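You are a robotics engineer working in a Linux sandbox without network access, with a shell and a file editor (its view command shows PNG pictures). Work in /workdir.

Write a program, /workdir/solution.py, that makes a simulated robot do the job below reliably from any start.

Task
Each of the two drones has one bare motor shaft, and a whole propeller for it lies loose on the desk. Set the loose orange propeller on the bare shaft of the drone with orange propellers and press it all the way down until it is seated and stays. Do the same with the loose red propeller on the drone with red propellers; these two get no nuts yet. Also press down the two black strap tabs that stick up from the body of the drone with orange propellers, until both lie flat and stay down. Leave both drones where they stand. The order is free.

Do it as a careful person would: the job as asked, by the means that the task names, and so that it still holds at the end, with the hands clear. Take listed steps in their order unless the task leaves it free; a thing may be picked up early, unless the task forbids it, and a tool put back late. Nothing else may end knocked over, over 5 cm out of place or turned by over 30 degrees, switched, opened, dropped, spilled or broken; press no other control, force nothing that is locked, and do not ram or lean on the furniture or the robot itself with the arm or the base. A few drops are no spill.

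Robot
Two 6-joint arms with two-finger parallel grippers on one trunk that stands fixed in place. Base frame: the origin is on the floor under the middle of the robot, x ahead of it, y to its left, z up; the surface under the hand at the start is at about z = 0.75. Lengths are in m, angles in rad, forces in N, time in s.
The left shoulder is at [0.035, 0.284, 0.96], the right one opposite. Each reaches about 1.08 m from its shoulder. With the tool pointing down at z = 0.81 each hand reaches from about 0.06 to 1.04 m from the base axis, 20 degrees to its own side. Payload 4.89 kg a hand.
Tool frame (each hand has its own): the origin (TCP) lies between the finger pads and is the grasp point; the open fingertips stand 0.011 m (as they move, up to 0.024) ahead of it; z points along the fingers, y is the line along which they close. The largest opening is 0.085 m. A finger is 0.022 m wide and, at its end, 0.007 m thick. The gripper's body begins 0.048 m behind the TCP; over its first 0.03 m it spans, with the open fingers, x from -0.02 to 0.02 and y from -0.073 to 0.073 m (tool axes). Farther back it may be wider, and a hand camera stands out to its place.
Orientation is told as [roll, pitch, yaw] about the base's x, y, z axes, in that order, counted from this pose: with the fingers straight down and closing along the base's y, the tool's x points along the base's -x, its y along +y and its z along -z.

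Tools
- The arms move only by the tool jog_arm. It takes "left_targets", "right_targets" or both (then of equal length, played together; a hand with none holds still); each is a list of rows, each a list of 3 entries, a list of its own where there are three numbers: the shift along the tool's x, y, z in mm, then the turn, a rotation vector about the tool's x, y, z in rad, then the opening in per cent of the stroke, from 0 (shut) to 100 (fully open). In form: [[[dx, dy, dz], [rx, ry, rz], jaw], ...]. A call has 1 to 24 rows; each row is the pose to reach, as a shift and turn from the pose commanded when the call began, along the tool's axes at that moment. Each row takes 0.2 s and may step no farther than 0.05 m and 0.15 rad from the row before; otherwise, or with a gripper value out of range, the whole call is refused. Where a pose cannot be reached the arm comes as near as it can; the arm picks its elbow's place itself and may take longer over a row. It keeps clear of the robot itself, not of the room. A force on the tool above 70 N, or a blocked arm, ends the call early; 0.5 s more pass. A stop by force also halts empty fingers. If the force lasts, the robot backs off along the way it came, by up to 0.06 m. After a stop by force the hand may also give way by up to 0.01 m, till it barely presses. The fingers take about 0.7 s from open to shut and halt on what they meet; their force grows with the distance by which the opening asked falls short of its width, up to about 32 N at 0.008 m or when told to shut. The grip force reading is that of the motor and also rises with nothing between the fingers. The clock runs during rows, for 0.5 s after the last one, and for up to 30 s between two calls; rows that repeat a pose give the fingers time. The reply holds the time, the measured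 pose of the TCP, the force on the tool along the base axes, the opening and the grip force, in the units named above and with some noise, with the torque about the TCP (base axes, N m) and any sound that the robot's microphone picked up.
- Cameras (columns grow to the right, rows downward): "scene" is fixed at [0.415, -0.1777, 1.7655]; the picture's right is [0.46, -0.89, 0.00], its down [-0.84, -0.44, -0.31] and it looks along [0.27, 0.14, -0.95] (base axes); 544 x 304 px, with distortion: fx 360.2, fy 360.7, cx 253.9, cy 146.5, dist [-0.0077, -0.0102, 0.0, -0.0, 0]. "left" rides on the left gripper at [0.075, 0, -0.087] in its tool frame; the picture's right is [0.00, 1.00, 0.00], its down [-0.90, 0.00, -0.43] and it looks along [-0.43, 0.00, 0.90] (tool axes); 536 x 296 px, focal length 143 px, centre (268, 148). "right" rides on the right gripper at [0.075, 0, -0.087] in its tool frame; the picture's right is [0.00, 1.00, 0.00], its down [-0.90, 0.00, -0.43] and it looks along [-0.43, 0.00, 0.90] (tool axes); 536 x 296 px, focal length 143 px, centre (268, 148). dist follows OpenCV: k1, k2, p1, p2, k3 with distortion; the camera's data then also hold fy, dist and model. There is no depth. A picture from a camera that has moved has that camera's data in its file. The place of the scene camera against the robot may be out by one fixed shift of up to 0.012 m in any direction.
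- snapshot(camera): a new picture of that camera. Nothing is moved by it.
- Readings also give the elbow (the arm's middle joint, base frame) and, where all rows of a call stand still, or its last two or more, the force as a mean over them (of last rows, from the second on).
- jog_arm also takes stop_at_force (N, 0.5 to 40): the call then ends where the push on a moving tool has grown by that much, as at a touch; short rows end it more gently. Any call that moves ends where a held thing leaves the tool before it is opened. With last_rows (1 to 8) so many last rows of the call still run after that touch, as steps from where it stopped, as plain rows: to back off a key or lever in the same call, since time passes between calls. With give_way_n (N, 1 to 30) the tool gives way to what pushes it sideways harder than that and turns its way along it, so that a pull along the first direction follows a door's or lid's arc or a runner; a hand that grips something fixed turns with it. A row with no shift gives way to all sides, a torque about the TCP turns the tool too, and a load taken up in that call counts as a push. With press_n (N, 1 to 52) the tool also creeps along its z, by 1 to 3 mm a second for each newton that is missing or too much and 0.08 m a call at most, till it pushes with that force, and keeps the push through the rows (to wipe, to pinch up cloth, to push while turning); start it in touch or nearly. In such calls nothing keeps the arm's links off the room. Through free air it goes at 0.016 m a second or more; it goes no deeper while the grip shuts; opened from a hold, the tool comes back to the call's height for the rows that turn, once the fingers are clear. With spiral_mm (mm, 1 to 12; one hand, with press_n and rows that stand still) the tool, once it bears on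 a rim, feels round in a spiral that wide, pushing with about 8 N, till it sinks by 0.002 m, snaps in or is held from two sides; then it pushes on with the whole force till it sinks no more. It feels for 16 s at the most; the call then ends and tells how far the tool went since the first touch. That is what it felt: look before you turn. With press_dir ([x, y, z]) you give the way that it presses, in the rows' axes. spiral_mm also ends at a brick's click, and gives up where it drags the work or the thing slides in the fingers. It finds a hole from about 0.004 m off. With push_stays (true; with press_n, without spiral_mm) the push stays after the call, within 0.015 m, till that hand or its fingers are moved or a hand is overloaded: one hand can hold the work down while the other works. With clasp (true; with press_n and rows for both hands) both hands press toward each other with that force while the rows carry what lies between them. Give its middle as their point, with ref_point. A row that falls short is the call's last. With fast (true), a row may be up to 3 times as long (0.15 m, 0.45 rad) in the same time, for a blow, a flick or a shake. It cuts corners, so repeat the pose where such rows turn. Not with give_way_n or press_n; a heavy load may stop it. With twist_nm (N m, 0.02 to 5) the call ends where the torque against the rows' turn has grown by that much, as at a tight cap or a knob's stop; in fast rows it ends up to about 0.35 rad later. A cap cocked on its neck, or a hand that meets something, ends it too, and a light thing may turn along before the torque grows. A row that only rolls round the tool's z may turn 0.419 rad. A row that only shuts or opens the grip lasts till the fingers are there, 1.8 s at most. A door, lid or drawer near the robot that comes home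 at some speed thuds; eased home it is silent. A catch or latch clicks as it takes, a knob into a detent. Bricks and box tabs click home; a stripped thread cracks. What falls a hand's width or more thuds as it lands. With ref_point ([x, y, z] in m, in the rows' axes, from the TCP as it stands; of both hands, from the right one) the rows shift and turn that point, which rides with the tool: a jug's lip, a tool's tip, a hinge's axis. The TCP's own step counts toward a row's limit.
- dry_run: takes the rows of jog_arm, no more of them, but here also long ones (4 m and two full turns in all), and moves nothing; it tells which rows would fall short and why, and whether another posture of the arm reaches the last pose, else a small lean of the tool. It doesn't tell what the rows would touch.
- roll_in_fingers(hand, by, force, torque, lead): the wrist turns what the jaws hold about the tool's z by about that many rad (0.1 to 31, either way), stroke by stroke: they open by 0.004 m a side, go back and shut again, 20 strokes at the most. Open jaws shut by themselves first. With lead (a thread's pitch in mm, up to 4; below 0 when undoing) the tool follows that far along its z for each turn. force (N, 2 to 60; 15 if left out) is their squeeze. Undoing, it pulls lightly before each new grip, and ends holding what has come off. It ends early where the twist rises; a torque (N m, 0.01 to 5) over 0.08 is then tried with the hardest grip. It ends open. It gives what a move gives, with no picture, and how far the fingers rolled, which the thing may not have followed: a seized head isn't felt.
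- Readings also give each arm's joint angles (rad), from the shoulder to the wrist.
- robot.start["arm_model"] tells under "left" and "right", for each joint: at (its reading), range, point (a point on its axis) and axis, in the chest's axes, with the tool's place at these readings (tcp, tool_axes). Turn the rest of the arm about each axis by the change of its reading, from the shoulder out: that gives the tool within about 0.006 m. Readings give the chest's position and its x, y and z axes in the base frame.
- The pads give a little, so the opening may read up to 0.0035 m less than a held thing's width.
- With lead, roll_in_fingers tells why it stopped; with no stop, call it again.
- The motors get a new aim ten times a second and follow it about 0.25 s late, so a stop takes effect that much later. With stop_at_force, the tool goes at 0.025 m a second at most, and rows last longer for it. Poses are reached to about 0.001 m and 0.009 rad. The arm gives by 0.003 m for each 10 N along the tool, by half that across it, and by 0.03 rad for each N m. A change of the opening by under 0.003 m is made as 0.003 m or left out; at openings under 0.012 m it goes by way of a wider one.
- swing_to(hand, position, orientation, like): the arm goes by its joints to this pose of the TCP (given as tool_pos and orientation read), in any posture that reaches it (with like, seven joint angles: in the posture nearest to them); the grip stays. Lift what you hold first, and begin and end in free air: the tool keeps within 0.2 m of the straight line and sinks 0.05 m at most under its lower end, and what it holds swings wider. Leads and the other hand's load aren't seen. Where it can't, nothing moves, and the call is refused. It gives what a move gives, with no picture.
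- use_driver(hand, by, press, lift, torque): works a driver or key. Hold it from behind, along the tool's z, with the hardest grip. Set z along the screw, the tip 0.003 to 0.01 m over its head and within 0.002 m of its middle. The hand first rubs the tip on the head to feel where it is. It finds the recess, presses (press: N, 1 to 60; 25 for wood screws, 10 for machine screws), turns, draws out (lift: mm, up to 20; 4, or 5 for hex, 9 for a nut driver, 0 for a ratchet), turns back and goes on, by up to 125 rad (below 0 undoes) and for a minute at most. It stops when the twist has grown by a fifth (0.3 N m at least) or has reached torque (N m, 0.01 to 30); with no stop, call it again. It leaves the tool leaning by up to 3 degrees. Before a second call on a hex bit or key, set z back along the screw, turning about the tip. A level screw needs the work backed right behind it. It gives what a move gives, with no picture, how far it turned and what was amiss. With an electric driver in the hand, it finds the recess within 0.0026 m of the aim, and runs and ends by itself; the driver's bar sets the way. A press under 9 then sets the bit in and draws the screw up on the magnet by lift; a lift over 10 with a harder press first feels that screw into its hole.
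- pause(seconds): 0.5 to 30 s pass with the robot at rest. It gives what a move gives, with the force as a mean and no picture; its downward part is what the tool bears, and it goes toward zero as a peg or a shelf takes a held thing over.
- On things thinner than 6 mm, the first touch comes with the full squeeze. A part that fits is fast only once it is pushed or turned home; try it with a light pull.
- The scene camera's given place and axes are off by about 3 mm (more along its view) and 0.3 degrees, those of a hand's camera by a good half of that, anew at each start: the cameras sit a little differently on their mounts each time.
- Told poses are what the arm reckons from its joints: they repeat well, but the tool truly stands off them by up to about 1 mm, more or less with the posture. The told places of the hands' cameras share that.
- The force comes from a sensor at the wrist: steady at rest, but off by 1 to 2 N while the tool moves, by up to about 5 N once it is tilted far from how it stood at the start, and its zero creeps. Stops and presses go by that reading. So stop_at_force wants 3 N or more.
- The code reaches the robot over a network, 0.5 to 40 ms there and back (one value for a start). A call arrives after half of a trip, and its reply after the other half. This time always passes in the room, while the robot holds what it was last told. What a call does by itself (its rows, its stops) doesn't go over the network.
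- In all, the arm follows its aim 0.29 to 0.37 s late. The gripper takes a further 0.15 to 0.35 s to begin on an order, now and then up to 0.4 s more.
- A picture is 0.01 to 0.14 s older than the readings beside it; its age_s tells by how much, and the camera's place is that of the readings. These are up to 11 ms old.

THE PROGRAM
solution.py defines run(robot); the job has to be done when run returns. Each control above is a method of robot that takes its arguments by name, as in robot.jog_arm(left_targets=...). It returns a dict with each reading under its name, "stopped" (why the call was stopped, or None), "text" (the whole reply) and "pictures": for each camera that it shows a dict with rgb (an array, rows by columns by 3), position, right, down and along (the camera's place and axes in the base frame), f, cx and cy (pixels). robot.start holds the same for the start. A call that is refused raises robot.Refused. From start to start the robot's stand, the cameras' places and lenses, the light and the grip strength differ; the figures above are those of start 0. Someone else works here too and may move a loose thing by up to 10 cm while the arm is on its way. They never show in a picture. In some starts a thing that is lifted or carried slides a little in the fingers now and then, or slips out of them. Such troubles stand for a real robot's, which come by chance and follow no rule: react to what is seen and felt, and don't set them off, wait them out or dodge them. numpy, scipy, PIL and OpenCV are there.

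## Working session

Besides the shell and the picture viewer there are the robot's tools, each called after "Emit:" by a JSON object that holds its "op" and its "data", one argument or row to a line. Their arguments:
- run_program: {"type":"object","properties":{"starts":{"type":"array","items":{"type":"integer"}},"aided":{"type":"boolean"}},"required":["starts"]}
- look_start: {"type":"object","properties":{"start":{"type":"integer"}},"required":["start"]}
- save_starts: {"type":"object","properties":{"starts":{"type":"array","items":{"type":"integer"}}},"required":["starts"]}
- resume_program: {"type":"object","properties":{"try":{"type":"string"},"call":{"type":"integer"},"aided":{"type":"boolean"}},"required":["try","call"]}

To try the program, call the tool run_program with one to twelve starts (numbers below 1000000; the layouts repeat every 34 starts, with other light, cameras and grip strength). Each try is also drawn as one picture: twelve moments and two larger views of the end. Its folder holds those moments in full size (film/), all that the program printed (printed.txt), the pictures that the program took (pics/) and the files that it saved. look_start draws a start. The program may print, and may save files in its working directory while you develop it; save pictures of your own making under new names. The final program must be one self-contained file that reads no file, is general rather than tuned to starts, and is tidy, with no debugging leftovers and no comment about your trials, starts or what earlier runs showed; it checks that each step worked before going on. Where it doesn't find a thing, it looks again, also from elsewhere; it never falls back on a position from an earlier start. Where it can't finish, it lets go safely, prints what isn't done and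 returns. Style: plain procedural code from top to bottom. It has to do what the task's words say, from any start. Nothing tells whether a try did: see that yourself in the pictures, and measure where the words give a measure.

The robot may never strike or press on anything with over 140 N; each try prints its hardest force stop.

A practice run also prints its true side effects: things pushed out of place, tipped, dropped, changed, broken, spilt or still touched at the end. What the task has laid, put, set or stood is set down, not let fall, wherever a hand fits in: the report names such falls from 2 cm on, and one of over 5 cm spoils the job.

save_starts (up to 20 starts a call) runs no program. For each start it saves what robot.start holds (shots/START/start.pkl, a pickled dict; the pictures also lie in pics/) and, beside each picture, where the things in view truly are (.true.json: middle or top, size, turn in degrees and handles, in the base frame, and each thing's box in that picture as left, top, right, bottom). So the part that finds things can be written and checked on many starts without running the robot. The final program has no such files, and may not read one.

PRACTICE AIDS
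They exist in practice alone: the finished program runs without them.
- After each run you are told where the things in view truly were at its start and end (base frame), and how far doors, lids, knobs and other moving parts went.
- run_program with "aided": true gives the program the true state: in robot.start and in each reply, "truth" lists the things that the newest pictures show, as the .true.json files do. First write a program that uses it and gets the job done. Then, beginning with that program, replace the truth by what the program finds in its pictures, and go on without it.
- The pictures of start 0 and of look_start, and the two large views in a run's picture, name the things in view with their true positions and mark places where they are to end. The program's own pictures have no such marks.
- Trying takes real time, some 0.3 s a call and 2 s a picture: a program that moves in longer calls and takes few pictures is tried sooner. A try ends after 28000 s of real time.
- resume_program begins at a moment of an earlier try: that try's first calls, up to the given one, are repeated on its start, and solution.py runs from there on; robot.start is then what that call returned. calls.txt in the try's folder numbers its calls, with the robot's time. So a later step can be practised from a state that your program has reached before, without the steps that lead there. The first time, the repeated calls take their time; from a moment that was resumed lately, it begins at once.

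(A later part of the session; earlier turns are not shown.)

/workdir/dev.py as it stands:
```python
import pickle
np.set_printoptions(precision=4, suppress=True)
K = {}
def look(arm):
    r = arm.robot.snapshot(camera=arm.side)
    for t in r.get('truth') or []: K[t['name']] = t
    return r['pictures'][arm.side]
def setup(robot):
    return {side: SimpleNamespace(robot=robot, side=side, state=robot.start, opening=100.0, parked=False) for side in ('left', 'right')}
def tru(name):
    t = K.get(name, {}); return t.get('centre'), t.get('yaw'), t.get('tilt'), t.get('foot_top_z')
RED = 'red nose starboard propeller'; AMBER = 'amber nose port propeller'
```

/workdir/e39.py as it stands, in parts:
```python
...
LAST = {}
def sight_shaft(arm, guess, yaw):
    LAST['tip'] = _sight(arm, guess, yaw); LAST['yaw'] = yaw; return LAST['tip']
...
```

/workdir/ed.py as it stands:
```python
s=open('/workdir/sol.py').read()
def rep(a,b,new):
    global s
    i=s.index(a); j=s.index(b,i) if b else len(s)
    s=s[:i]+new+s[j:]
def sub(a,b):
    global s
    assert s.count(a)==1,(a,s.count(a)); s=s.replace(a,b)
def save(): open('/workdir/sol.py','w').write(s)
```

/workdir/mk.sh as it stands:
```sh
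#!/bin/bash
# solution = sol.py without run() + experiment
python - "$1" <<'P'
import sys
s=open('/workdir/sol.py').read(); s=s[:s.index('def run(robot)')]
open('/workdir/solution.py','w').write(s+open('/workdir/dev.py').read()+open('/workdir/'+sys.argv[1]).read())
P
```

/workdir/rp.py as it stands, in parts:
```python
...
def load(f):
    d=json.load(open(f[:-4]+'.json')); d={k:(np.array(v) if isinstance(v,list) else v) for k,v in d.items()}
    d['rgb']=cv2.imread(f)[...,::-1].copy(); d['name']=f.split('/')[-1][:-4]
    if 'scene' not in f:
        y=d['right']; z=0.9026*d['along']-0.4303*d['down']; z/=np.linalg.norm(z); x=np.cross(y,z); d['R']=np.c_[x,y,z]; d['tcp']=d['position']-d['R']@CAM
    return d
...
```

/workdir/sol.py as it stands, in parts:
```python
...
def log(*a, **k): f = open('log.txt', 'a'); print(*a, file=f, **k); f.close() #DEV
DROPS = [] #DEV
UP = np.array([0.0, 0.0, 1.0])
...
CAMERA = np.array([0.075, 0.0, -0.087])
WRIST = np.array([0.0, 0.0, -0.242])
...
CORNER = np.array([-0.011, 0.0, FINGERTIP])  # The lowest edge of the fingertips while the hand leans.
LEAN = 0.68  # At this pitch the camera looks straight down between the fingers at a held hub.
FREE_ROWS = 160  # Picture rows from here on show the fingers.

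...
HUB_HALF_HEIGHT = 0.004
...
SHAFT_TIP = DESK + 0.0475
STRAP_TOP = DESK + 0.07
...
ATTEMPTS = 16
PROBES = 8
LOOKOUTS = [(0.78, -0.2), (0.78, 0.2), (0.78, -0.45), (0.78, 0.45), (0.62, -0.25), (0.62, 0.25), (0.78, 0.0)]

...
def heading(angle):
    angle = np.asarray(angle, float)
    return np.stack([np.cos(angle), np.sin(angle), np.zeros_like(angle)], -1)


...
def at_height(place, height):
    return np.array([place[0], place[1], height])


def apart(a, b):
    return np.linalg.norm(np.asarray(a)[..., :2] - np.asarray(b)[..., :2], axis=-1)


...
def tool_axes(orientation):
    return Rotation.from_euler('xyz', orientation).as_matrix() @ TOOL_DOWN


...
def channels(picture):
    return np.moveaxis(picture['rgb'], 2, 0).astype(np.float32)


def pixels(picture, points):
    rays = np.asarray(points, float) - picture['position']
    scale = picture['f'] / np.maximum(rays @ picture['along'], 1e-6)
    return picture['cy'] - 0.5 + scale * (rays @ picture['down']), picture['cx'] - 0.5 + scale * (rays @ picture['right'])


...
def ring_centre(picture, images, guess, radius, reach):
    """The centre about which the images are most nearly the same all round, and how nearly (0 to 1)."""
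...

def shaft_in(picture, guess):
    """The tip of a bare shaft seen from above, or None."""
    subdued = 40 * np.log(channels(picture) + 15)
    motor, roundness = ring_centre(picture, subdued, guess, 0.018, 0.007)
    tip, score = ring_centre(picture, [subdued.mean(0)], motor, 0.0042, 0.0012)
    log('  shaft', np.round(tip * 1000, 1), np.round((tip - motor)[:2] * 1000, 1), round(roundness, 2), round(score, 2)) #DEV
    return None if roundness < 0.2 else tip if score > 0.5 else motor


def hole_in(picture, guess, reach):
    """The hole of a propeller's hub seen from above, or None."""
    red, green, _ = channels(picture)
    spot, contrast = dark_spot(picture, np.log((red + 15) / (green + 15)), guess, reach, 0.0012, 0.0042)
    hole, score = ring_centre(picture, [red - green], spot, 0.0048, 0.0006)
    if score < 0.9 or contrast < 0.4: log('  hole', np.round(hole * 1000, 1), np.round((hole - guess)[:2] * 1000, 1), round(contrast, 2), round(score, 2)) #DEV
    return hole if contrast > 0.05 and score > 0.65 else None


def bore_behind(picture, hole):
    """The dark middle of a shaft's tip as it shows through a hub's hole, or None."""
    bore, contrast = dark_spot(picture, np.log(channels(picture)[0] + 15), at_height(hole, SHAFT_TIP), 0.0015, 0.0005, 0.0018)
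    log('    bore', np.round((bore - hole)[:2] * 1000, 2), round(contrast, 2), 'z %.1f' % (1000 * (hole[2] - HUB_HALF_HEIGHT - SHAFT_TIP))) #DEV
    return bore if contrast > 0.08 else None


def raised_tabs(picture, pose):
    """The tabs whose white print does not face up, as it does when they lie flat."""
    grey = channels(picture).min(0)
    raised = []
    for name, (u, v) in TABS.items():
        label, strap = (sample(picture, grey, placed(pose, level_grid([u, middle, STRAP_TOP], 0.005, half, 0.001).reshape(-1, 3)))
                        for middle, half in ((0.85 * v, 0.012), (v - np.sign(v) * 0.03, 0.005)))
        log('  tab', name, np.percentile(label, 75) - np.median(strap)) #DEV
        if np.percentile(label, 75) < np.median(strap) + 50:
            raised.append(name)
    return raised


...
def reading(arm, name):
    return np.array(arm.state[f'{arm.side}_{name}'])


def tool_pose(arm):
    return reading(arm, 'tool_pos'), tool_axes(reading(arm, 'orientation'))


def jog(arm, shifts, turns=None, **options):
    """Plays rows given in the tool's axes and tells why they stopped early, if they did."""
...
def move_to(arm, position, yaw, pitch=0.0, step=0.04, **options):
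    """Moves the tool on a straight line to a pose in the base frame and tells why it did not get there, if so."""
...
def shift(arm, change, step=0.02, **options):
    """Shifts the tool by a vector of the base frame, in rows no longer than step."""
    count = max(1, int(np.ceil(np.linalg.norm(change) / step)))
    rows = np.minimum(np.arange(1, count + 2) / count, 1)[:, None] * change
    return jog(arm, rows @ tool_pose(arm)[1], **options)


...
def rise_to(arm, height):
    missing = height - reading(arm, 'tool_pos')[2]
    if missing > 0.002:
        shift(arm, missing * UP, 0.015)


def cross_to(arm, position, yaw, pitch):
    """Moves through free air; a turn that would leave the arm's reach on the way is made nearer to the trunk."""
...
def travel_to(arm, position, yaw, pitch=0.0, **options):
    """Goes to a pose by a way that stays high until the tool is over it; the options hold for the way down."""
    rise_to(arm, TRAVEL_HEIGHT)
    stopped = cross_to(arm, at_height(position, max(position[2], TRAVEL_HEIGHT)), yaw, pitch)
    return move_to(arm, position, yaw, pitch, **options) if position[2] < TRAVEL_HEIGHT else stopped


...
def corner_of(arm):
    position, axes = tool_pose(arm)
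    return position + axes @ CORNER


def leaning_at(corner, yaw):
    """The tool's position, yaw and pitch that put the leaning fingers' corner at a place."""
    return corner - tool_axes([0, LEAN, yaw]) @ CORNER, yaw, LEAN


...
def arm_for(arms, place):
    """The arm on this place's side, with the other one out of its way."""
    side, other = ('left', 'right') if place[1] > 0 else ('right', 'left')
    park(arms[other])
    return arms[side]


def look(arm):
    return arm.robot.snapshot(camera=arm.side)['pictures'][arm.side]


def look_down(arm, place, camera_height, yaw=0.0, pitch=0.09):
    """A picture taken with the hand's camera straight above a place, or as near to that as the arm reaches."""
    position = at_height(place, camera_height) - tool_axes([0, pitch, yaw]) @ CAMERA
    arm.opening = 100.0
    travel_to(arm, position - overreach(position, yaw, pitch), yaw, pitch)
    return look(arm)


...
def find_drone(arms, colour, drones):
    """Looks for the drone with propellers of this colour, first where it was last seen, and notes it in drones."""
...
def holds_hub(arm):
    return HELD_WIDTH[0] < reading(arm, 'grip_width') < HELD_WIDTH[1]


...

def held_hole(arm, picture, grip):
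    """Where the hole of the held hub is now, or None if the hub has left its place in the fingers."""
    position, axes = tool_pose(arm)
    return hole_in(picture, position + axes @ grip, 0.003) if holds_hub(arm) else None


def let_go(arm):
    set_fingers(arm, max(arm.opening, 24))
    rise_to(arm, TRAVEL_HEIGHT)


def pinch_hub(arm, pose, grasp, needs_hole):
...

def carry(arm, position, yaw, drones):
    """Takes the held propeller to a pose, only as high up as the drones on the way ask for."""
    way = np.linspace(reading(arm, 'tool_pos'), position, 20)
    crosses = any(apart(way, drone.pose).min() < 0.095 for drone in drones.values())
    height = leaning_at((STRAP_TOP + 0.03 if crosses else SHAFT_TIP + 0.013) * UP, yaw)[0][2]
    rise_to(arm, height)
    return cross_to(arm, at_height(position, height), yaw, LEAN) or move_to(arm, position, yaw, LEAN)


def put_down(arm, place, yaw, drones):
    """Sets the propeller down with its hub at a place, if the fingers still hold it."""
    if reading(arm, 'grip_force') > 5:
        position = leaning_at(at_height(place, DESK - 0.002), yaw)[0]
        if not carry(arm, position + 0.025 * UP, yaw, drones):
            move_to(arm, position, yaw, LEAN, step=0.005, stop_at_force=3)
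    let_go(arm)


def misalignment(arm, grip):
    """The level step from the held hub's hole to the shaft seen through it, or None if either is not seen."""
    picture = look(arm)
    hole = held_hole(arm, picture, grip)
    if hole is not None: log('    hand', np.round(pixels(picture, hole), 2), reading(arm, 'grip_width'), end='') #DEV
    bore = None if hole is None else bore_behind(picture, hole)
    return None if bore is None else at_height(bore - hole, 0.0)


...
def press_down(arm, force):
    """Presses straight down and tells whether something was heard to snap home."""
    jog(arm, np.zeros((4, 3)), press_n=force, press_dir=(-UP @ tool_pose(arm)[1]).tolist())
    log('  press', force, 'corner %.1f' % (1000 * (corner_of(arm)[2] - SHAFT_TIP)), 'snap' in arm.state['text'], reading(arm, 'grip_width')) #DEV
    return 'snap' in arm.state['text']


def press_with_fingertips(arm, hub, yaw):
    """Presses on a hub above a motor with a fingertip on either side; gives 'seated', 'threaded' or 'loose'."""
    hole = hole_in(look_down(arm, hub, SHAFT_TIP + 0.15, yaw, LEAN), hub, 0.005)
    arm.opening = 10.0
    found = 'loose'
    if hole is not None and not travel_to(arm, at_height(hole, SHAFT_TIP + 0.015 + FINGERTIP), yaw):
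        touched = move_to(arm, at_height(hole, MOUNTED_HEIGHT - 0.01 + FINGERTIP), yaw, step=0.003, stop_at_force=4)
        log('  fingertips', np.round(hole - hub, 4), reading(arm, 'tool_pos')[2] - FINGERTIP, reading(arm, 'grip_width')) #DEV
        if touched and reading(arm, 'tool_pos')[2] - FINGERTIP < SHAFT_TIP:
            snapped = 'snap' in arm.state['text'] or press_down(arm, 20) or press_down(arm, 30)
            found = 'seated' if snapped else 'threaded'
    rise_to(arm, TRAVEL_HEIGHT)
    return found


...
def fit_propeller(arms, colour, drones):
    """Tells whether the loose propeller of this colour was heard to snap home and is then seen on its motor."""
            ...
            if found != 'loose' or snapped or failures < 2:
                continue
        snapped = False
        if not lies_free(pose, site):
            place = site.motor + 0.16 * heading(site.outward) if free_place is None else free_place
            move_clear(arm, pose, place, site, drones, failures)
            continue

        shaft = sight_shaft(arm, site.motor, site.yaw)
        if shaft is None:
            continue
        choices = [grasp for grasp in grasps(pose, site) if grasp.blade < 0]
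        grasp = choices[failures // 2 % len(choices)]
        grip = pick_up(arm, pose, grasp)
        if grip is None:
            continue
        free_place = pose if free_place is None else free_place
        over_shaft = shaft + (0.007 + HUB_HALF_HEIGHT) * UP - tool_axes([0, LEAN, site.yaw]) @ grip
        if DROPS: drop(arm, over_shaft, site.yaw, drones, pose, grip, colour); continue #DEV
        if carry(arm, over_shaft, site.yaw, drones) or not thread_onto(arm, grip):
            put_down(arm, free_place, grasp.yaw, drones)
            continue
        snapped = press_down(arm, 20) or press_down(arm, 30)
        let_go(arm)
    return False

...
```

```bash
cd /workdir && python - <<'E'
import pickle,numpy as np
np.set_printoptions(linewidth=200,precision=1,suppress=True)
o=pickle.load(open('runs/053_start36/noise.pkl','rb'))
for k,v in o.items():
    p=1000*v[:,:3]; e=p-p.mean(0)
    ac=[np.corrcoef(e[1:,i],e[:-1,i])[0,1] for i in range(2)]
    print(k,'sd %.2f %.2f'%tuple(e[:,:2].std(0)),'ac %.2f %.2f'%tuple(ac))
    print('   x',e[:,0]); print('   y',e[:,1])
    if k[1] in('0.5','0'): print('   dz',np.diff(p[:,2]))
E
```

```text
('left', '2.3') sd 0.45 0.25 ac 0.86 0.55
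   x [ 0.4  0.4  0.7  0.6  0.6  0.4  0.4  0.5  0.5 -0.4 -0.3 -0.5 -0.4 -0.4 -0.4 -0.5 -0.5 -0.3 -0.2 -0.1]
   y [ 0.3  0.2  0.1  0.4 -0.   0.3  0.4  0.3  0.4 -0.3 -0.1 -0.1 -0.1 -0.1 -0.1 -0.2 -0.1 -0.3 -0.2 -0.3]
('left', '0.5') sd 0.08 0.12 ac 0.64 0.58
   x [ 0.1  0.1  0.1  0.1 -0.   0.2  0.2  0.1  0.1 -0.  -0.  -0.  -0.  -0.  -0.  -0.1 -0.1 -0.  -0.  -0. ]
   y [-0.1 -0.1 -0.3 -0.3  0.  -0.1 -0.1  0.1  0.1  0.   0.  -0.1 -0.1 -0.1 -0.1  0.   0.   0.1  0.1  0.1]
   dz [ 0.  -0.9  0.  -0.8 -0.7  0.1 -1.2  0.1 -1.2  0.1 -0.9  0.  -0.9  0.1 -1.   0.1 -1.4  0.1 -1. ]
('left', '1.0s') sd 0.32 0.11 ac 0.71 0.23
   x [ 0.1  0.1 -0.   0.1  0.1  0.4  0.3  0.3  0.2  0.2  0.4 -0.   0.4  0.1  0.1 -0.6 -0.5 -0.5 -0.5 -0.3]
   y [ 0.2  0.   0.   0.2 -0.1 -0.1  0.   0.   0.2  0.  -0.1  0.   0.   0.   0.  -0.2 -0.1 -0.1 -0.2 -0.1]
('left', '0') sd 0.00 0.00 ac nan nan
   x [0. 0. 0. 0. 0. 0.]
   y [0. 0. 0. 0. 0. 0.]
   dz [0. 0. 0. 0. 0.]
('left', 'updown') sd 0.18 0.32 ac -0.24 0.65
   x [-0.1 -0.1  0.  -0.1  0.  -0.1 -0.4 -0.1 -0.3  0.4  0.   0.3 -0.2  0.2 -0.2  0.2  0.1  0.1 -0.2  0. ]
   y [ 0.3  0.2  0.4  0.2  0.3  0.4  0.4  0.3  0.4 -0.6 -0.2 -0.2 -0.3 -0.3 -0.3 -0.2 -0.1 -0.3 -0.2 -0.4]
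('right', '2.3') sd 0.12 0.13 ac 0.05 0.49
   x [ 0.1  0.1 -0.   0.1  0.2 -0.1 -0.   0.1 -0.1 -0.   0.2 -0.  -0.2 -0.1 -0.   0.3 -0.  -0.1 -0.  -0.1]
   y [-0.  -0.3 -0.2  0.1 -0.2 -0.1 -0.1  0.   0.   0.2  0.1  0.1  0.1  0.1  0.  -0.1  0.   0.2  0.2  0.1]
('right', '0.5') sd 0.10 0.10 ac 0.43 0.42
   x [-0.1  0.  -0.1 -0.2 -0.2  0.1  0.   0.1  0.  -0.1 -0.1 -0.1 -0.1  0.1  0.1  0.1  0.1  0.1 -0.1 -0.1]
   y [ 0.1  0.1  0.1 -0.  -0.   0.2  0.2 -0.  -0.  -0.1 -0.1  0.1  0.1 -0.1 -0.1 -0.  -0.1 -0.1 -0.  -0. ]
   dz [-0.8  0.2 -1.1  0.1 -1.   0.  -0.9  0.1 -1.3  0.1 -1.1  0.1 -1.1  0.1 -1.  -0.9  0.  -1.   0. ]
('right', '1.0s') sd 0.13 0.20 ac 0.28 0.31
   x [-0.  -0.   0.1 -0.  -0.   0.2  0.2 -0.  -0.1  0.1  0.2 -0.   0.1  0.2  0.1 -0.1  0.1 -0.1 -0.1 -0.3]
   y [-0.2 -0.1 -0.1 -0.2 -0.2 -0.1 -0.1  0.1 -0.1  0.  -0.2  0.   0.   0.1  0.1 -0.3  0.   0.1  0.1  0.7]
('right', '0') sd 0.01 0.02 ac -0.25 -0.25
   x [-0. -0. -0.  0. -0. -0.]
   y [ 0.  0.  0. -0.  0.  0.]
   dz [ 0.  0. -0.  0.  0.]
('right', 'updown') sd 0.27 0.09 ac 0.69 0.01
   x [ 0.4  0.5  0.3  0.4  0.4  0.1  0.3  0.1 -0.1 -0.2  0.1 -0.3 -0.  -0.2 -0.2 -0.1 -0.2 -0.3 -0.1 -0.4]
   y [-0.2 -0.  -0.  -0.1 -0.   0.1 -0.   0.1 -0.  -0.   0.1 -0.   0.1 -0.1  0.1  0.1  0.1  0.2 -0.  -0. ]
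numpy/lib/_function_base_impl.py:3065: RuntimeWarning: invalid value encountered in divide
  c /= stddev[:, None]
```

```bash
cd /workdir && cat > e41.py <<'E'
def run(robot):
    arms = setup(robot); out = {}; rng = np.random.default_rng(0)
    for side, place, yaw in (('left', [0.765, 0.209, 0.93], 0.6), ('right', [0.745, -0.205, 0.93], -0.95)):
        arm = arm_for(arms, place); travel_to(arm, *leaning_at(np.array(place), yaw))
        for name in ('up', 'diag2', 'diag1'):
            rows = []
            for k in range(14):
                target = np.array(place) + np.r_[rng.uniform(-0.0007, 0.0007, 2), 0]
                go = lambda *aims, **o: jog(arm, np.array([a - corner_of(arm) for a in aims]) @ tool_pose(arm)[1], **o)
                away = np.array([0, 0, 0.004]) if name == 'up' else np.array([-0.004, 0.004, 0.004])
                if name == 'diag1':
                    go(target + away, target + away, target, target); e0 = np.zeros(3)
                else:
                    go(target + away, target + away); e0 = corner_of(arm) - target - away
                    go(target, target)
                e1 = corner_of(arm) - target; j1 = reading(arm, 'joint angles')
                jog(arm, np.array([-0.0012 * UP, -0.0024 * UP]) @ tool_pose(arm)[1], stop_at_force=5)
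                e2 = corner_of(arm) - target
                rows.append(np.r_[e0, e1, e2, j1])
            out[side, name] = np.array(rows)
    pickle.dump(out, open('noise.pkl', 'wb'))
E
./mk.sh e41.py
```

```text
(no output)
```

Emit:
{"op": "run_program", "data": {
  "starts": [36],
  "aided": true
}}

```text
start 36: the program ran to its end; ended at 259 s after 228 calls; force stops 0; side effects: none; picture: runs/054_start36/film.png
truly, at the start (base frame, m): amber drone nose port motor middle [0.745, -0.205, 0.776], turned to -0.0 degrees (shut 0.0, open 360.0); red drone nose starboard motor middle [0.765, 0.209, 0.776], turned to 0.0 degrees (shut 0.0, open 360.0); amber drone nose strap tab middle [0.839, -0.075, 0.808], turned to 70.0 degrees (shut 0.0, open 70.0); amber drone tail strap tab middle [0.864, -0.201, 0.817], turned to 70.0 degrees (shut 0.0, open 70.0); amber nose port propeller middle [0.75, -0.396, 0.757], turned -90.0 degrees; red nose port propeller middle [0.74, 0.019, 0.786], turned -89.0 degrees; red drone nose port motor middle [0.736, 0.031, 0.775], turned to 0.3 degrees (shut 0.0, open 360.0); red drone nose strap tab middle [0.827, 0.147, 0.796], turned to -0.0 degrees (shut 0.0, open 70.0); red drone nose battery strap middle [0.822, 0.122, 0.79], slid to -0.0 (shut -0.003, open 0.003); amber nose starboard propeller middle [0.777, -0.012, 0.788], turned -90.0 degrees; red-propeller drone middle [0.817, 0.109, 0.777], turned -99.0 degrees; amber drone nose battery strap middle [0.831, -0.13, 0.797], slid to -0.0 (shut -0.003, open 0.003); amber-propeller drone middle [0.825, -0.126, 0.777], turned -99.0 degrees; amber tail port propeller middle [0.868, -0.221, 0.788], turned -90.0 degrees; red drone tail strap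 tab middle [0.857, 0.065, 0.797], turned to -0.0 degrees (shut 0.0, open 70.0); red drone tail battery strap middle [0.861, 0.09, 0.792], slid to -0.0 (shut -0.003, open 0.003)
truly, at the end (base frame, m): amber drone nose port motor middle [0.745, -0.205, 0.776], turned to -0.0 degrees (shut 0.0, open 360.0); red drone nose starboard motor middle [0.765, 0.209, 0.776], turned to 0.0 degrees (shut 0.0, open 360.0); amber drone nose strap tab middle [0.839, -0.075, 0.808], turned to 70.0 degrees (shut 0.0, open 70.0); amber drone tail strap tab middle [0.864, -0.201, 0.817], turned to 70.0 degrees (shut 0.0, open 70.0); amber drone nose battery strap middle [0.831, -0.13, 0.797], slid to -0.0 (shut -0.003, open 0.003); propeller nut middle [0.877, -0.228, 0.795], turned -90.0 degrees; amber drone tail battery strap middle [0.873, -0.146, 0.797], slid to -0.0 (shut -0.003, open 0.003); amber tail port propeller middle [0.868, -0.221, 0.788], turned -90.0 degrees; amber-propeller drone middle [0.825, -0.126, 0.777], turned -99.0 degrees; amber drone tail port motor middle [0.877, -0.228, 0.776], turned to -0.0 degrees (shut 0.0, open 360.0); amber drone power wires middle [0.91, -0.14, 0.787], turned to -0.0 degrees (shut -10.0, open 10.0); desk pad middle [0.825, -0.097, 0.751], turned -89.0 degrees; amber nose starboard propeller middle [0.777, -0.012, 0.788], turned -90.0 degrees; amber drone nose starboard motor middle [0.773, -0.024, 0.776], turned to -0.1 degrees (shut 0.0, open 360.0); amber nose port propeller middle [0.75, -0.396, 0.757], turned -90.0 degrees; propeller nut middle [0.906, -0.046, 0.795], turned -90.0 degrees
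truly, parts that move: amber drone nose port motor turns from 0 (shut) to 360 (open) degrees: -0 at the start, -0 to -0 on the way, -0 at the end; red drone nose starboard motor turns from 0 (shut) to 360 (open) degrees: 0 at the start, 0 to 0 on the way, 0 at the end; amber drone nose strap tab turns from 0 (shut) to 70 (open) degrees: 70 at the start, 70 to 70 on the way, 70 at the end; amber drone tail strap tab turns from 0 (shut) to 70 (open) degrees: 70 at the start, 70 to 70 on the way, 70 at the end; red drone nose port motor turns from 0 (shut) to 360 (open) degrees: 0.3 at the start, 0.3 to 0.3 on the way, 0.3 at the end; red drone nose strap tab turns from 0 (shut) to 70 (open) degrees: -0 at the start, -0 to -0 on the way, -0 at the end; red drone nose battery strap slides from -3 (shut) to 3 (open) mm: -0 at the start, -0 to -0 on the way, -0 at the end; amber drone nose battery strap slides from -3 (shut) to 3 (open) mm: -0 at the start, -0 to -0 on the way, -0 at the end
```

```bash
cd /workdir && python - <<'E'
import pickle,numpy as np
np.set_printoptions(linewidth=200,precision=2,suppress=True)
o=pickle.load(open('runs/054_start36/noise.pkl','rb'))
for k,v in o.items():
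    e=1000*v[:,:9].reshape(-1,3,3)[:,:,:2]
    print(k,'rms away',np.sqrt((e[:,0]**2).mean(0)),'land',np.sqrt((e[:,1]**2).mean(0)),'mean',e[:,1].mean(0),'down-land',np.sqrt(((e[:,2]-e[:,1])**2).mean(0)),'mean',(e[:,2]-e[:,1]).mean(0))
    print('   |land|',np.round(np.linalg.norm(e[:,1],axis=1),1),'\n   |end| ',np.round(np.linalg.norm(e[:,2],axis=1),1))
np.set_printoptions(precision=5); print(o['left','diag2'][:4,9:])
E
```

```text
('left', 'up') rms away [0.39 0.4 ] land [0.42 0.28] mean [-0.05 -0.03] down-land [0.14 0.13] mean [0.05 0.04]
   |land| [0.3 0.3 0.7 0.1 0.5 0.1 0.1 0.7 0.5 0.7 0.7 0.4 0.5 0.6] 
   |end|  [0.3 0.3 0.7 0.2 0.5 0.3 0.1 0.5 0.5 0.6 0.8 0.3 0.4 0.6]
('left', 'diag2') rms away [0.21 0.33] land [0.37 0.36] mean [-0.15 -0.14] down-land [0.22 0.22] mean [0.14 0.07]
   |land| [0.3 0.6 0.4 0.4 0.3 0.6 0.7 0.3 0.2 1.  0.5 0.6 0.4 0.2] 
   |end|  [0.5 0.6 0.2 0.4 0.4 0.3 0.6 0.2 0.2 0.5 0.4 0.4 0.5 0.3]
('left', 'diag1') rms away [0. 0.] land [0.41 0.3 ] mean [-0.06 -0.05] down-land [0.15 0.14] mean [0.03 0.02]
   |land| [0.1 0.2 0.6 0.6 0.2 0.3 0.4 0.3 0.6 0.3 0.3 0.6 0.9 0.7] 
   |end|  [0.2 0.2 0.6 0.7 0.1 0.2 0.5 0.3 0.5 0.4 0.4 0.9 0.9 0.6]
('right', 'up') rms away [0.48 0.35] land [0.4  0.33] mean [-0.26  0.15] down-land [0.29 0.26] mean [ 0.16 -0.01]
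   |land| [0.3 0.5 0.3 0.5 1.  0.2 0.6 0.3 0.3 0.2 0.6 0.2 0.6 0.7] 
   |end|  [0.1 0.2 0.2 1.  1.  0.1 0.6 0.4 0.2 0.1 0.5 0.2 0.3 0.7]
('right', 'diag2') rms away [0.42 0.39] land [0.54 0.42] mean [-0.24 -0.15] down-land [0.25 0.19] mean [0.06 0.13]
   |land| [0.4 0.4 0.9 0.4 0.9 0.8 0.6 0.8 1.  0.6 1.  0.1 0.7 0.3] 
   |end|  [0.1 0.5 0.9 0.3 0.7 0.8 0.5 0.9 0.7 0.4 1.  0.2 0.6 0.1]
('right', 'diag1') rms away [0. 0.] land [0.26 0.37] mean [-0.08 -0.02] down-land [0.15 0.17] mean [0.05 0.03]
   |land| [0.4 0.4 0.4 0.5 0.2 0.3 0.3 0.4 0.8 0.9 0.4 0.1 0.4 0.1] 
   |end|  [0.4 0.3 0.7 0.7 0.2 0.2 0.2 0.5 0.6 0.9 0.4 0.1 0.1 0.3]
[[-0.016  1.005  0.     0.536  0.948  1.213  0.476]
 [-0.016  1.009  0.     0.529  0.946  1.213  0.476]
 [-0.016  1.002  0.     0.541  0.949  1.213  0.476]
 [-0.016  1.005  0.     0.536  0.949  1.213  0.476]]
```

```bash
cd /workdir && cat > e42.py <<'E'
def nudge(arm, step, drop):
    position, axes = tool_pose(arm)
    lever = axes @ (CORNER - WRIST)
    swing = step - UP * (step @ lever) / lever[2]
    turn = axes.T @ np.cross(lever, swing) / (lever @ lever)
    down = axes.T @ (-drop * UP - swing[2] * UP)
    jog(arm, [down, down], [turn, turn], ref_point=WRIST.tolist())
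def run(robot):
    arms = setup(robot); out = {}; rng = np.random.default_rng(0)
    for side, place, yaw in (('left', [0.765, 0.209, 0.93], 0.6), ('right', [0.745, -0.205, 0.93], -0.95)):
        arm = arm_for(arms, place); travel_to(arm, *leaning_at(np.array(place), yaw))
        for name, drop in (('ride', 0.0015), ('level', 0.0)):
            rows = []
            for k in range(12):
                target = np.array(place) + np.r_[rng.uniform(-0.002, 0.002, 2), 0]
                move_to(arm, *leaning_at(target, yaw)); e = [corner_of(arm) - target]
                for _ in range(3):
                    nudge(arm, at_height(-e[-1], 0), drop); e.append(corner_of(arm) - target)
                jog(arm, np.array([-0.0012 * UP, -0.0024 * UP]) @ tool_pose(arm)[1], stop_at_force=5)
                rows.append(e + [corner_of(arm) - target])
            out[side, name] = np.array(rows)
    pickle.dump(out, open('noise.pkl', 'wb'))
E
./mk.sh e42.py
```

```text
(no output)
```

Emit:
{"op": "run_program", "data": {
  "starts": [36],
  "aided": true
}}

```text
start 36: the program ran to its end; ended at 265 s after 244 calls; force stops 0; side effects: none; picture: runs/055_start36/film.png
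truly, at the start (base frame, m): amber drone nose port motor middle [0.745, -0.205, 0.776], turned to -0.0 degrees (shut 0.0, open 360.0); red drone nose starboard motor middle [0.765, 0.209, 0.776], turned to 0.0 degrees (shut 0.0, open 360.0); amber drone nose strap tab middle [0.839, -0.075, 0.808], turned to 70.0 degrees (shut 0.0, open 70.0); amber drone tail strap tab middle [0.864, -0.201, 0.817], turned to 70.0 degrees (shut 0.0, open 70.0); amber nose port propeller middle [0.75, -0.396, 0.757], turned -90.0 degrees; red nose port propeller middle [0.74, 0.019, 0.786], turned -89.0 degrees; red drone nose port motor middle [0.736, 0.031, 0.775], turned to 0.3 degrees (shut 0.0, open 360.0); red drone nose strap tab middle [0.827, 0.147, 0.796], turned to -0.0 degrees (shut 0.0, open 70.0); red drone nose battery strap middle [0.822, 0.122, 0.79], slid to -0.0 (shut -0.003, open 0.003); amber nose starboard propeller middle [0.777, -0.012, 0.788], turned -90.0 degrees; red-propeller drone middle [0.817, 0.109, 0.777], turned -99.0 degrees; amber drone nose battery strap middle [0.831, -0.13, 0.797], slid to -0.0 (shut -0.003, open 0.003); amber-propeller drone middle [0.825, -0.126, 0.777], turned -99.0 degrees; amber tail port propeller middle [0.868, -0.221, 0.788], turned -90.0 degrees; red drone tail strap tab middle [0.857, 0.065, 0.797], turned to -0.0 degrees (shut 0.0, open 70.0); red drone tail battery strap middle [0.861, 0.09, 0.792], slid to -0.0 (shut -0.003, open 0.003)
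truly, at the end (base frame, m): amber drone nose port motor middle [0.745, -0.205, 0.776], turned to -0.0 degrees (shut 0.0, open 360.0); red drone nose starboard motor middle [0.765, 0.209, 0.776], turned to 0.0 degrees (shut 0.0, open 360.0); amber drone nose strap tab middle [0.839, -0.075, 0.808], turned to 70.0 degrees (shut 0.0, open 70.0); amber drone tail strap tab middle [0.864, -0.201, 0.817], turned to 70.0 degrees (shut 0.0, open 70.0); amber drone nose battery strap middle [0.831, -0.13, 0.797], slid to -0.0 (shut -0.003, open 0.003); propeller nut middle [0.877, -0.228, 0.795], turned -90.0 degrees; amber drone tail battery strap middle [0.873, -0.146, 0.797], slid to -0.0 (shut -0.003, open 0.003); amber tail port propeller middle [0.868, -0.221, 0.788], turned -90.0 degrees; amber-propeller drone middle [0.825, -0.126, 0.777], turned -99.0 degrees; amber drone tail port motor middle [0.877, -0.228, 0.776], turned to -0.0 degrees (shut 0.0, open 360.0); desk pad middle [0.825, -0.097, 0.751], turned -89.0 degrees; amber nose starboard propeller middle [0.777, -0.012, 0.788], turned -90.0 degrees; amber drone nose starboard motor middle [0.773, -0.024, 0.776], turned to -0.1 degrees (shut 0.0, open 360.0); amber nose port propeller middle [0.75, -0.396, 0.757], turned -90.0 degrees; propeller nut middle [0.906, -0.046, 0.795], turned -90.0 degrees; amber tail starboard propeller middle [0.907, -0.061, 0.788], turned -90.0 degrees
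truly, parts that move: amber drone nose port motor turns from 0 (shut) to 360 (open) degrees: -0 at the start, -0 to -0 on the way, -0 at the end; red drone nose starboard motor turns from 0 (shut) to 360 (open) degrees: 0 at the start, 0 to 0 on the way, 0 at the end; amber drone nose strap tab turns from 0 (shut) to 70 (open) degrees: 70 at the start, 70 to 70 on the way, 70 at the end; amber drone tail strap tab turns from 0 (shut) to 70 (open) degrees: 70 at the start, 70 to 70 on the way, 70 at the end; red drone nose port motor turns from 0 (shut) to 360 (open) degrees: 0.3 at the start, 0.3 to 0.3 on the way, 0.3 at the end; red drone nose strap tab turns from 0 (shut) to 70 (open) degrees: -0 at the start, -0 to -0 on the way, -0 at the end; red drone nose battery strap slides from -3 (shut) to 3 (open) mm: -0 at the start, -0 to -0 on the way, -0 at the end; amber drone nose battery strap slides from -3 (shut) to 3 (open) mm: -0 at the start, -0 to -0 on the way, -0 at the end
```

```bash
cd /workdir && python - <<'E'
import pickle,numpy as np
np.set_printoptions(linewidth=200,precision=2,suppress=True)
o=pickle.load(open('runs/055_start36/noise.pkl','rb'))
for k,v in o.items():
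    e=np.linalg.norm(1000*v[:,:,:2],axis=2)
    print(k,'rms',np.sqrt((e**2).mean(0)),'z',1000*v[:,:,2].mean(0))
    print(np.round(e.T,1))
E
```

```text
('left', 'ride') rms [0.7  1.04 0.89 1.26 1.14] z [-0.14 -1.1  -2.92 -4.32 -6.94]
[[0.3 0.6 0.3 0.5 0.7 1.5 0.7 0.7 0.9 0.8 0.2 0.2]
 [0.4 0.2 0.5 1.2 0.8 1.5 1.3 1.7 0.6 1.  1.6 0.1]
 [0.3 0.6 0.5 1.  1.1 1.2 1.  1.2 0.8 1.3 0.6 0.3]
 [0.1 0.4 0.7 0.9 0.5 2.5 2.8 1.1 0.7 1.  0.8 0.2]
 [1.2 0.7 1.  0.6 0.1 2.3 2.1 1.2 0.7 0.6 0.6 0.2]]
('left', 'level') rms [0.59 0.71 0.87 0.56 0.59] z [-0.06  0.03  0.06  0.33 -2.4 ]
[[0.7 0.8 0.3 0.8 0.7 0.6 0.5 0.4 0.8 0.5 0.2 0.2]
 [0.7 0.7 0.2 0.4 0.8 1.1 0.5 1.4 0.6 0.7 0.2 0.3]
 [0.8 0.7 0.2 0.4 0.9 1.4 1.3 1.4 0.6 0.7 0.3 0.3]
 [0.9 0.7 0.2 0.4 0.7 0.8 0.3 0.5 0.6 0.6 0.3 0.3]
 [0.8 0.5 0.3 0.7 0.9 0.3 0.2 0.5 0.6 0.5 0.5 0.9]]
('right', 'ride') rms [0.69 0.74 1.18 1.4  0.95] z [-0.   -1.47 -2.86 -4.61 -6.96]
[[0.3 0.8 0.8 0.6 0.2 0.7 1.4 0.7 0.5 0.7 0.2 0.1]
 [0.4 1.2 0.3 0.9 0.9 0.6 0.2 0.7 1.1 0.3 0.1 0.9]
 [0.2 1.7 0.4 1.7 1.2 0.6 0.4 2.1 2.  0.4 0.3 0.4]
 [0.3 1.7 0.3 2.1 1.  2.2 2.  1.1 2.1 0.3 0.2 0.6]
 [0.7 1.3 0.9 1.1 0.8 1.3 0.8 1.1 1.5 0.1 0.1 0.5]]
('right', 'level') rms [0.67 1.05 1.06 1.05 0.9 ] z [ 0.01 -0.02  0.04 -0.06 -2.4 ]
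[[0.4 0.4 1.  0.7 0.6 0.7 0.5 0.1 0.5 0.1 0.4 1.4]
 [1.5 0.9 1.4 0.7 0.9 1.3 0.5 1.  1.1 0.1 0.6 1.4]
 [1.1 1.4 0.7 0.5 1.3 0.6 1.1 1.3 1.1 0.1 0.6 1.8]
 [0.8 1.1 1.4 1.9 1.  0.6 0.5 1.1 1.1 0.1 0.6 1.2]
 [0.3 0.8 1.3 1.6 1.  0.8 0.3 0.3 0.6 0.8 0.6 1.2]]
```

```bash
cd /workdir && cat > t18.py <<'E'
import pickle,glob,numpy as np
import sol; from sol import *
sol.log=lambda *a,**k:None
np.set_printoptions(precision=2,suppress=True)
def tool(pic):
    A=np.array([pic['right'],pic['down'],pic['along']]); return A
for d in sorted(glob.glob('runs/052_start*')):
    D=pickle.load(open(d+'/win.pkl','rb'))
    for side in('right','left'):
        S=[e for e in D if e['side']==side and e['mode']=='swing']; out=[]; sc=[]; alt=[]
        for e in S:
            cam=tool(e['pic'])@(e['hole']-e['pic']['position'])
            guess=e['wpic']['position']+tool(e['wpic']).T@cam
            h=hole_in(e['wpic'],guess,0.003)
            out.append(np.array(pixels(e['wpic'],h))-np.array(pixels(e['pic'],e['hole'])) if h is not None else [9,9])
            sub=40*np.log(channels(e['wpic'])+15)
            # scores at wrong places
            wrong=[ring_centre(e['wpic'],[sub.mean(0)],e['shaft']+r*heading(e['yaw']+a),0.0035,0.0025)[1] for r,a in((0.007,0),(0.007,.5),(0.012,0),(0.02,0))]
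            big=ring_centre(e['wpic'],[sub.mean(0)],e['shaft']+[0.002,-0.002,0],0.0035,0.004)
            sc.append([big[1],max(wrong)]); alt.append(1000*apart(big[0],e['shaft']))
        print(d[9:],side,'hole diff mean',np.mean(out,0),'sd',np.std(out,0),'score',np.array(sc)[:,0],'wrong',np.array(sc)[:,1],'far',np.round(alt,1))
E
python t18.py; python - <<'E'
import pickle,glob,numpy as np,cv2
rows=[]
for d in sorted(glob.glob('runs/052_start*')):
    D=pickle.load(open(d+'/win.pkl','rb'))
    for side in('right','left'):
        e=[e for e in D if e['side']==side and e['mode']=='swing'][-1]
        rows.append(cv2.resize(e['wpic']['rgb'][165:225,248:288,::-1].copy(),None,fx=5,fy=5,interpolation=cv2.INTER_CUBIC))
cv2.imwrite('view/a.png',np.hstack(rows))
E
```

```text
start23 right hole diff mean [0.02 0.03] sd [0.06 0.05] score [0.84 0.94 0.71 0.81 0.85 0.78] wrong [0.7  0.56 0.67 0.41 0.54 0.78] far [0.  0.  0.  0.  0.  6.2]
start23 left hole diff mean [-0.18 -0.12] sd [0.06 0.1 ] score [0.91 0.93 0.93 0.93 0.92 0.95] wrong [0.87 0.87 0.83 0.85 0.84 0.84] far [0. 0. 0. 0. 0. 0.]
start27 right hole diff mean [-0.23  0.01] sd [0.1  0.02] score [0.81 0.88 0.61] wrong [0.7  0.46 0.56] far [0. 0. 0.]
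start27 left hole diff mean [-0.2  0.1] sd [0. 0.] score [0.91] wrong [0.86] far [0.]
start36 right hole diff mean [-0.22  0.09] sd [0.06 0.05] score [0.93 0.83 0.9  0.87 0.81 0.82] wrong [0.65 0.56 0.47 0.53 0.64 0.49] far [0. 0. 0. 0. 0. 0.]
start36 left hole diff mean [-0.17 -0.12] sd [0.05 0.05] score [0.94 0.95 0.95 0.92 0.94 0.86] wrong [0.83 0.82 0.77 0.71 0.76 0.81] far [0. 0. 0. 0. 0. 0.]
```

View /workdir/view/a.png

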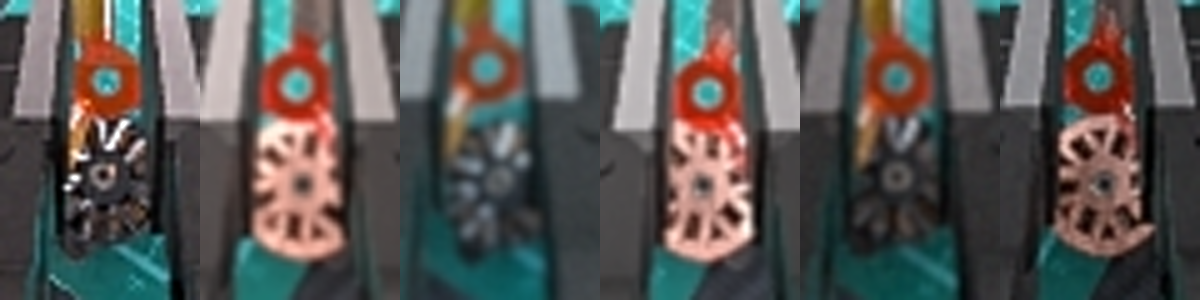

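```bash
cd /workdir && python - <<'E'
from ed import *
sub("""FREE_ROWS = 160""","""PEER = 0.805  # At this pitch it looks straight down past the hub.
FREE_ROWS = 160""")
sub("PROBES = 8\n","PROBES = 6\nLANDINGS = 5\n")
rep("def shaft_in(picture, guess):","def hole_in(",'''def tip_in(picture, guess, reach):
    """The tip of a shaft seen from above, or None."""
    tip, score = ring_centre(picture, [40 * np.log(channels(picture) + 15).mean(0)], guess, 0.0035, reach)
    log('  tip', np.round(tip * 1000, 1), np.round((tip - guess)[:2] * 1000, 1), round(score, 2)) #DEV
    return tip if score > 0.3 else None


def motor_in(picture, guess):
    """The middle of a bare motor seen from above, or None."""
    motor, roundness = ring_centre(picture, 40 * np.log(channels(picture) + 15), guess, 0.018, 0.007)
    log('  shaft', np.round(motor * 1000, 1), round(roundness, 2)) #DEV
    return motor if roundness > 0.2 else None


''')
rep("def bore_behind(","def raised_tabs(","")
rep("def sight_shaft(","def held_hole(","")
rep("def carry(","def put_down(",'''def carry(arm, position, yaw, pitch, drones):
    """Takes the held propeller to a pose, only as high up as the drones on the way ask for."""
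    way = np.linspace(reading(arm, 'tool_pos'), position, 20)
    crosses = any(apart(way, drone.pose).min() < 0.095 for drone in drones.values())
    height = leaning_at((STRAP_TOP + 0.03 if crosses else SHAFT_TIP + 0.013) * UP, yaw)[0][2]
    rise_to(arm, height)
    return cross_to(arm, at_height(position, height), yaw, pitch) or move_to(arm, position, yaw, pitch)


''')
sub("if not carry(arm, position + 0.025 * UP, yaw, drones):","if not carry(arm, position + 0.025 * UP, yaw, LEAN, drones):")
rep("def misalignment(","def press_with_fingertips(",'''def hub_of(arm, grip):
    position, axes = tool_pose(arm)
    return position + axes @ grip


def peering_at(shaft, yaw):
    """The tool's position, yaw and pitch from which the camera sees a shaft past the held hub."""
    return shaft + 0.15 * UP - tool_axes([0, PEER, yaw]) @ CAMERA, yaw, PEER


def hover_over(arm, tip, grip, yaw):
    """Brings the held hub just above a shaft's tip, and tells why not if so.

    The joints stop a little off their aims, so the hub is brought down anew until the readings show it close enough.
    """
    aim = tip + (0.002 + HUB_HALF_HEIGHT) * UP
    stopped = move_to(arm, aim + 0.001 * UP - tool_axes([0, LEAN, yaw]) @ grip, yaw, LEAN)
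    for landing in range(LANDINGS):
        step = aim - hub_of(arm, grip)
        log('    land', np.round(1000 * step, 2)) #DEV
        if stopped or apart(step, [0, 0]) < 0.00025 + 0.00003 * landing:
            break
        stopped = jog(arm, np.array([step + 0.003 * UP, step]) @ tool_pose(arm)[1])
    return stopped


def thread_onto(arm, shaft, grip, yaw):
    """Lowers the held hub over a shaft that the hand peers at, and tells whether it went on."""
    for misses in range(PROBES):
        picture = look(arm)
        hole, tip = held_hole(arm, picture, grip), tip_in(picture, shaft, 0.0025)
        if hole is None or tip is None:
            return False
        position, axes = tool_pose(arm)
        grip = axes.T @ (hole - position)
        if hover_over(arm, tip + 0.00015 * np.sqrt(misses) * heading(2.4 * misses), grip, yaw):
            return False
        before = hub_of(arm, grip) #DEV
        touched = shift(arm, -0.019 * UP, 0.0012, stop_at_force=3)
        depth = SHAFT_TIP + HUB_HALF_HEIGHT - hub_of(arm, grip)[2]
        log('  probe', arm.side, 'depth %.1f' % (1000 * depth), depth > 0.008, np.round(1000 * (before - tip)[:2], 2), np.round(1000 * (hub_of(arm, grip) - tip)[:2], 2), bool(touched), 'snap' in arm.state['text']) #DEV
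        if depth > 0.008:
            return bool(touched) and held_hole(arm, look(arm), grip) is not None
        if shift(arm, (depth + 0.007) * UP, 0.004) or move_to(arm, *peering_at(shaft, yaw)):
            return False
    return False


def press_home(arm):
    """Presses straight down, harder if need be, and tells whether something was heard to snap home."""
    for force in (20, 30):
        if 'snap' not in arm.state['text']:
            jog(arm, np.zeros((4, 3)), press_n=force, press_dir=(-UP @ tool_pose(arm)[1]).tolist())
            log('  press', force, 'corner %.1f' % (1000 * (corner_of(arm)[2] - SHAFT_TIP)), 'snap' in arm.state['text'], reading(arm, 'grip_width')) #DEV
    return 'snap' in arm.state['text']


''')
sub("""            snapped = 'snap' in arm.state['text'] or press_down(arm, 20) or press_down(arm, 30)
            found = 'seated' if snapped else 'threaded'
""","""            found = 'seated' if press_home(arm) else 'threaded'
""")
sub("""        shaft = sight_shaft(arm, site.motor, site.yaw)
""","""        shaft = motor_in(look_down(arm, site.motor, SHAFT_TIP + 0.15, site.yaw, LEAN), site.motor)
""")
rep("        over_shaft = shaft +","        let_go(arm)\n    return False\n\n\n# ----",'''        if DROPS: drop(arm, shaft + (0.007 + HUB_HALF_HEIGHT) * UP - tool_axes([0, LEAN, site.yaw]) @ grip, site.yaw, drones, pose, grip, colour); continue #DEV
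        if carry(arm, *peering_at(shaft, site.yaw), drones) or not thread_onto(arm, shaft, grip, site.yaw):
            put_down(arm, free_place, grasp.yaw, drones)
            continue
        snapped = press_home(arm)
''')
sub("""    position, axes = tool_pose(arm)
    return hole_in(picture, position + axes @ grip, 0.003) if holds_hub(arm) else None
""","""    return hole_in(picture, hub_of(arm, grip), 0.003) if holds_hub(arm) else None
""")
h='''def hub_of(arm, grip):
    position, axes = tool_pose(arm)
    return position + axes @ grip


'''
sub(h,""); sub("def held_hole(",h+"def held_hole(")
save()
E
cat > e43.py <<'E'
def thread_onto(arm, shaft, grip, yaw):
    misses = 0
    for k in range(12):
        picture = look(arm)
        hole, tip = held_hole(arm, picture, grip), tip_in(picture, shaft, 0.0025)
        if hole is None or tip is None: return False
        position, axes = tool_pose(arm); grip = axes.T @ (hole - position); t = arm.state['clock']
        if hover_over(arm, tip, grip, yaw): return False
        before = hub_of(arm, grip); t = arm.state['clock'] - t
        touched = shift(arm, (-0.019 if k > 9 else -0.0115) * UP, 0.0012, stop_at_force=3)
        depth = SHAFT_TIP + HUB_HALF_HEIGHT - hub_of(arm, grip)[2]; R = np.array([heading(yaw), heading(yaw + np.pi / 2)])
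        log('P', arm.side, '%.1f' % (1000 * depth), int(depth > 0.008), np.round(1000 * R @ (before - tip), 2), np.round(1000 * R @ (hub_of(arm, grip) - tip), 2), 't %.1f' % t, int(bool(touched)), int('snap' in arm.state['text']))
        if depth > 0.008 and k > 9: return True
        if shift(arm, (depth + 0.007) * UP, 0.004) or move_to(arm, *peering_at(shaft, yaw)): return False
    return False
ATTEMPTS = 1
def run(robot):
    arms = setup(robot); drones = {}
    find_drone(arms, 'orange', drones); find_drone(arms, 'red', drones)
    for colour in ('orange', 'red'): fit_propeller(arms, colour, drones)
E
./mk.sh e43.py && python -c "import solution"
```

```text
(no output)
```

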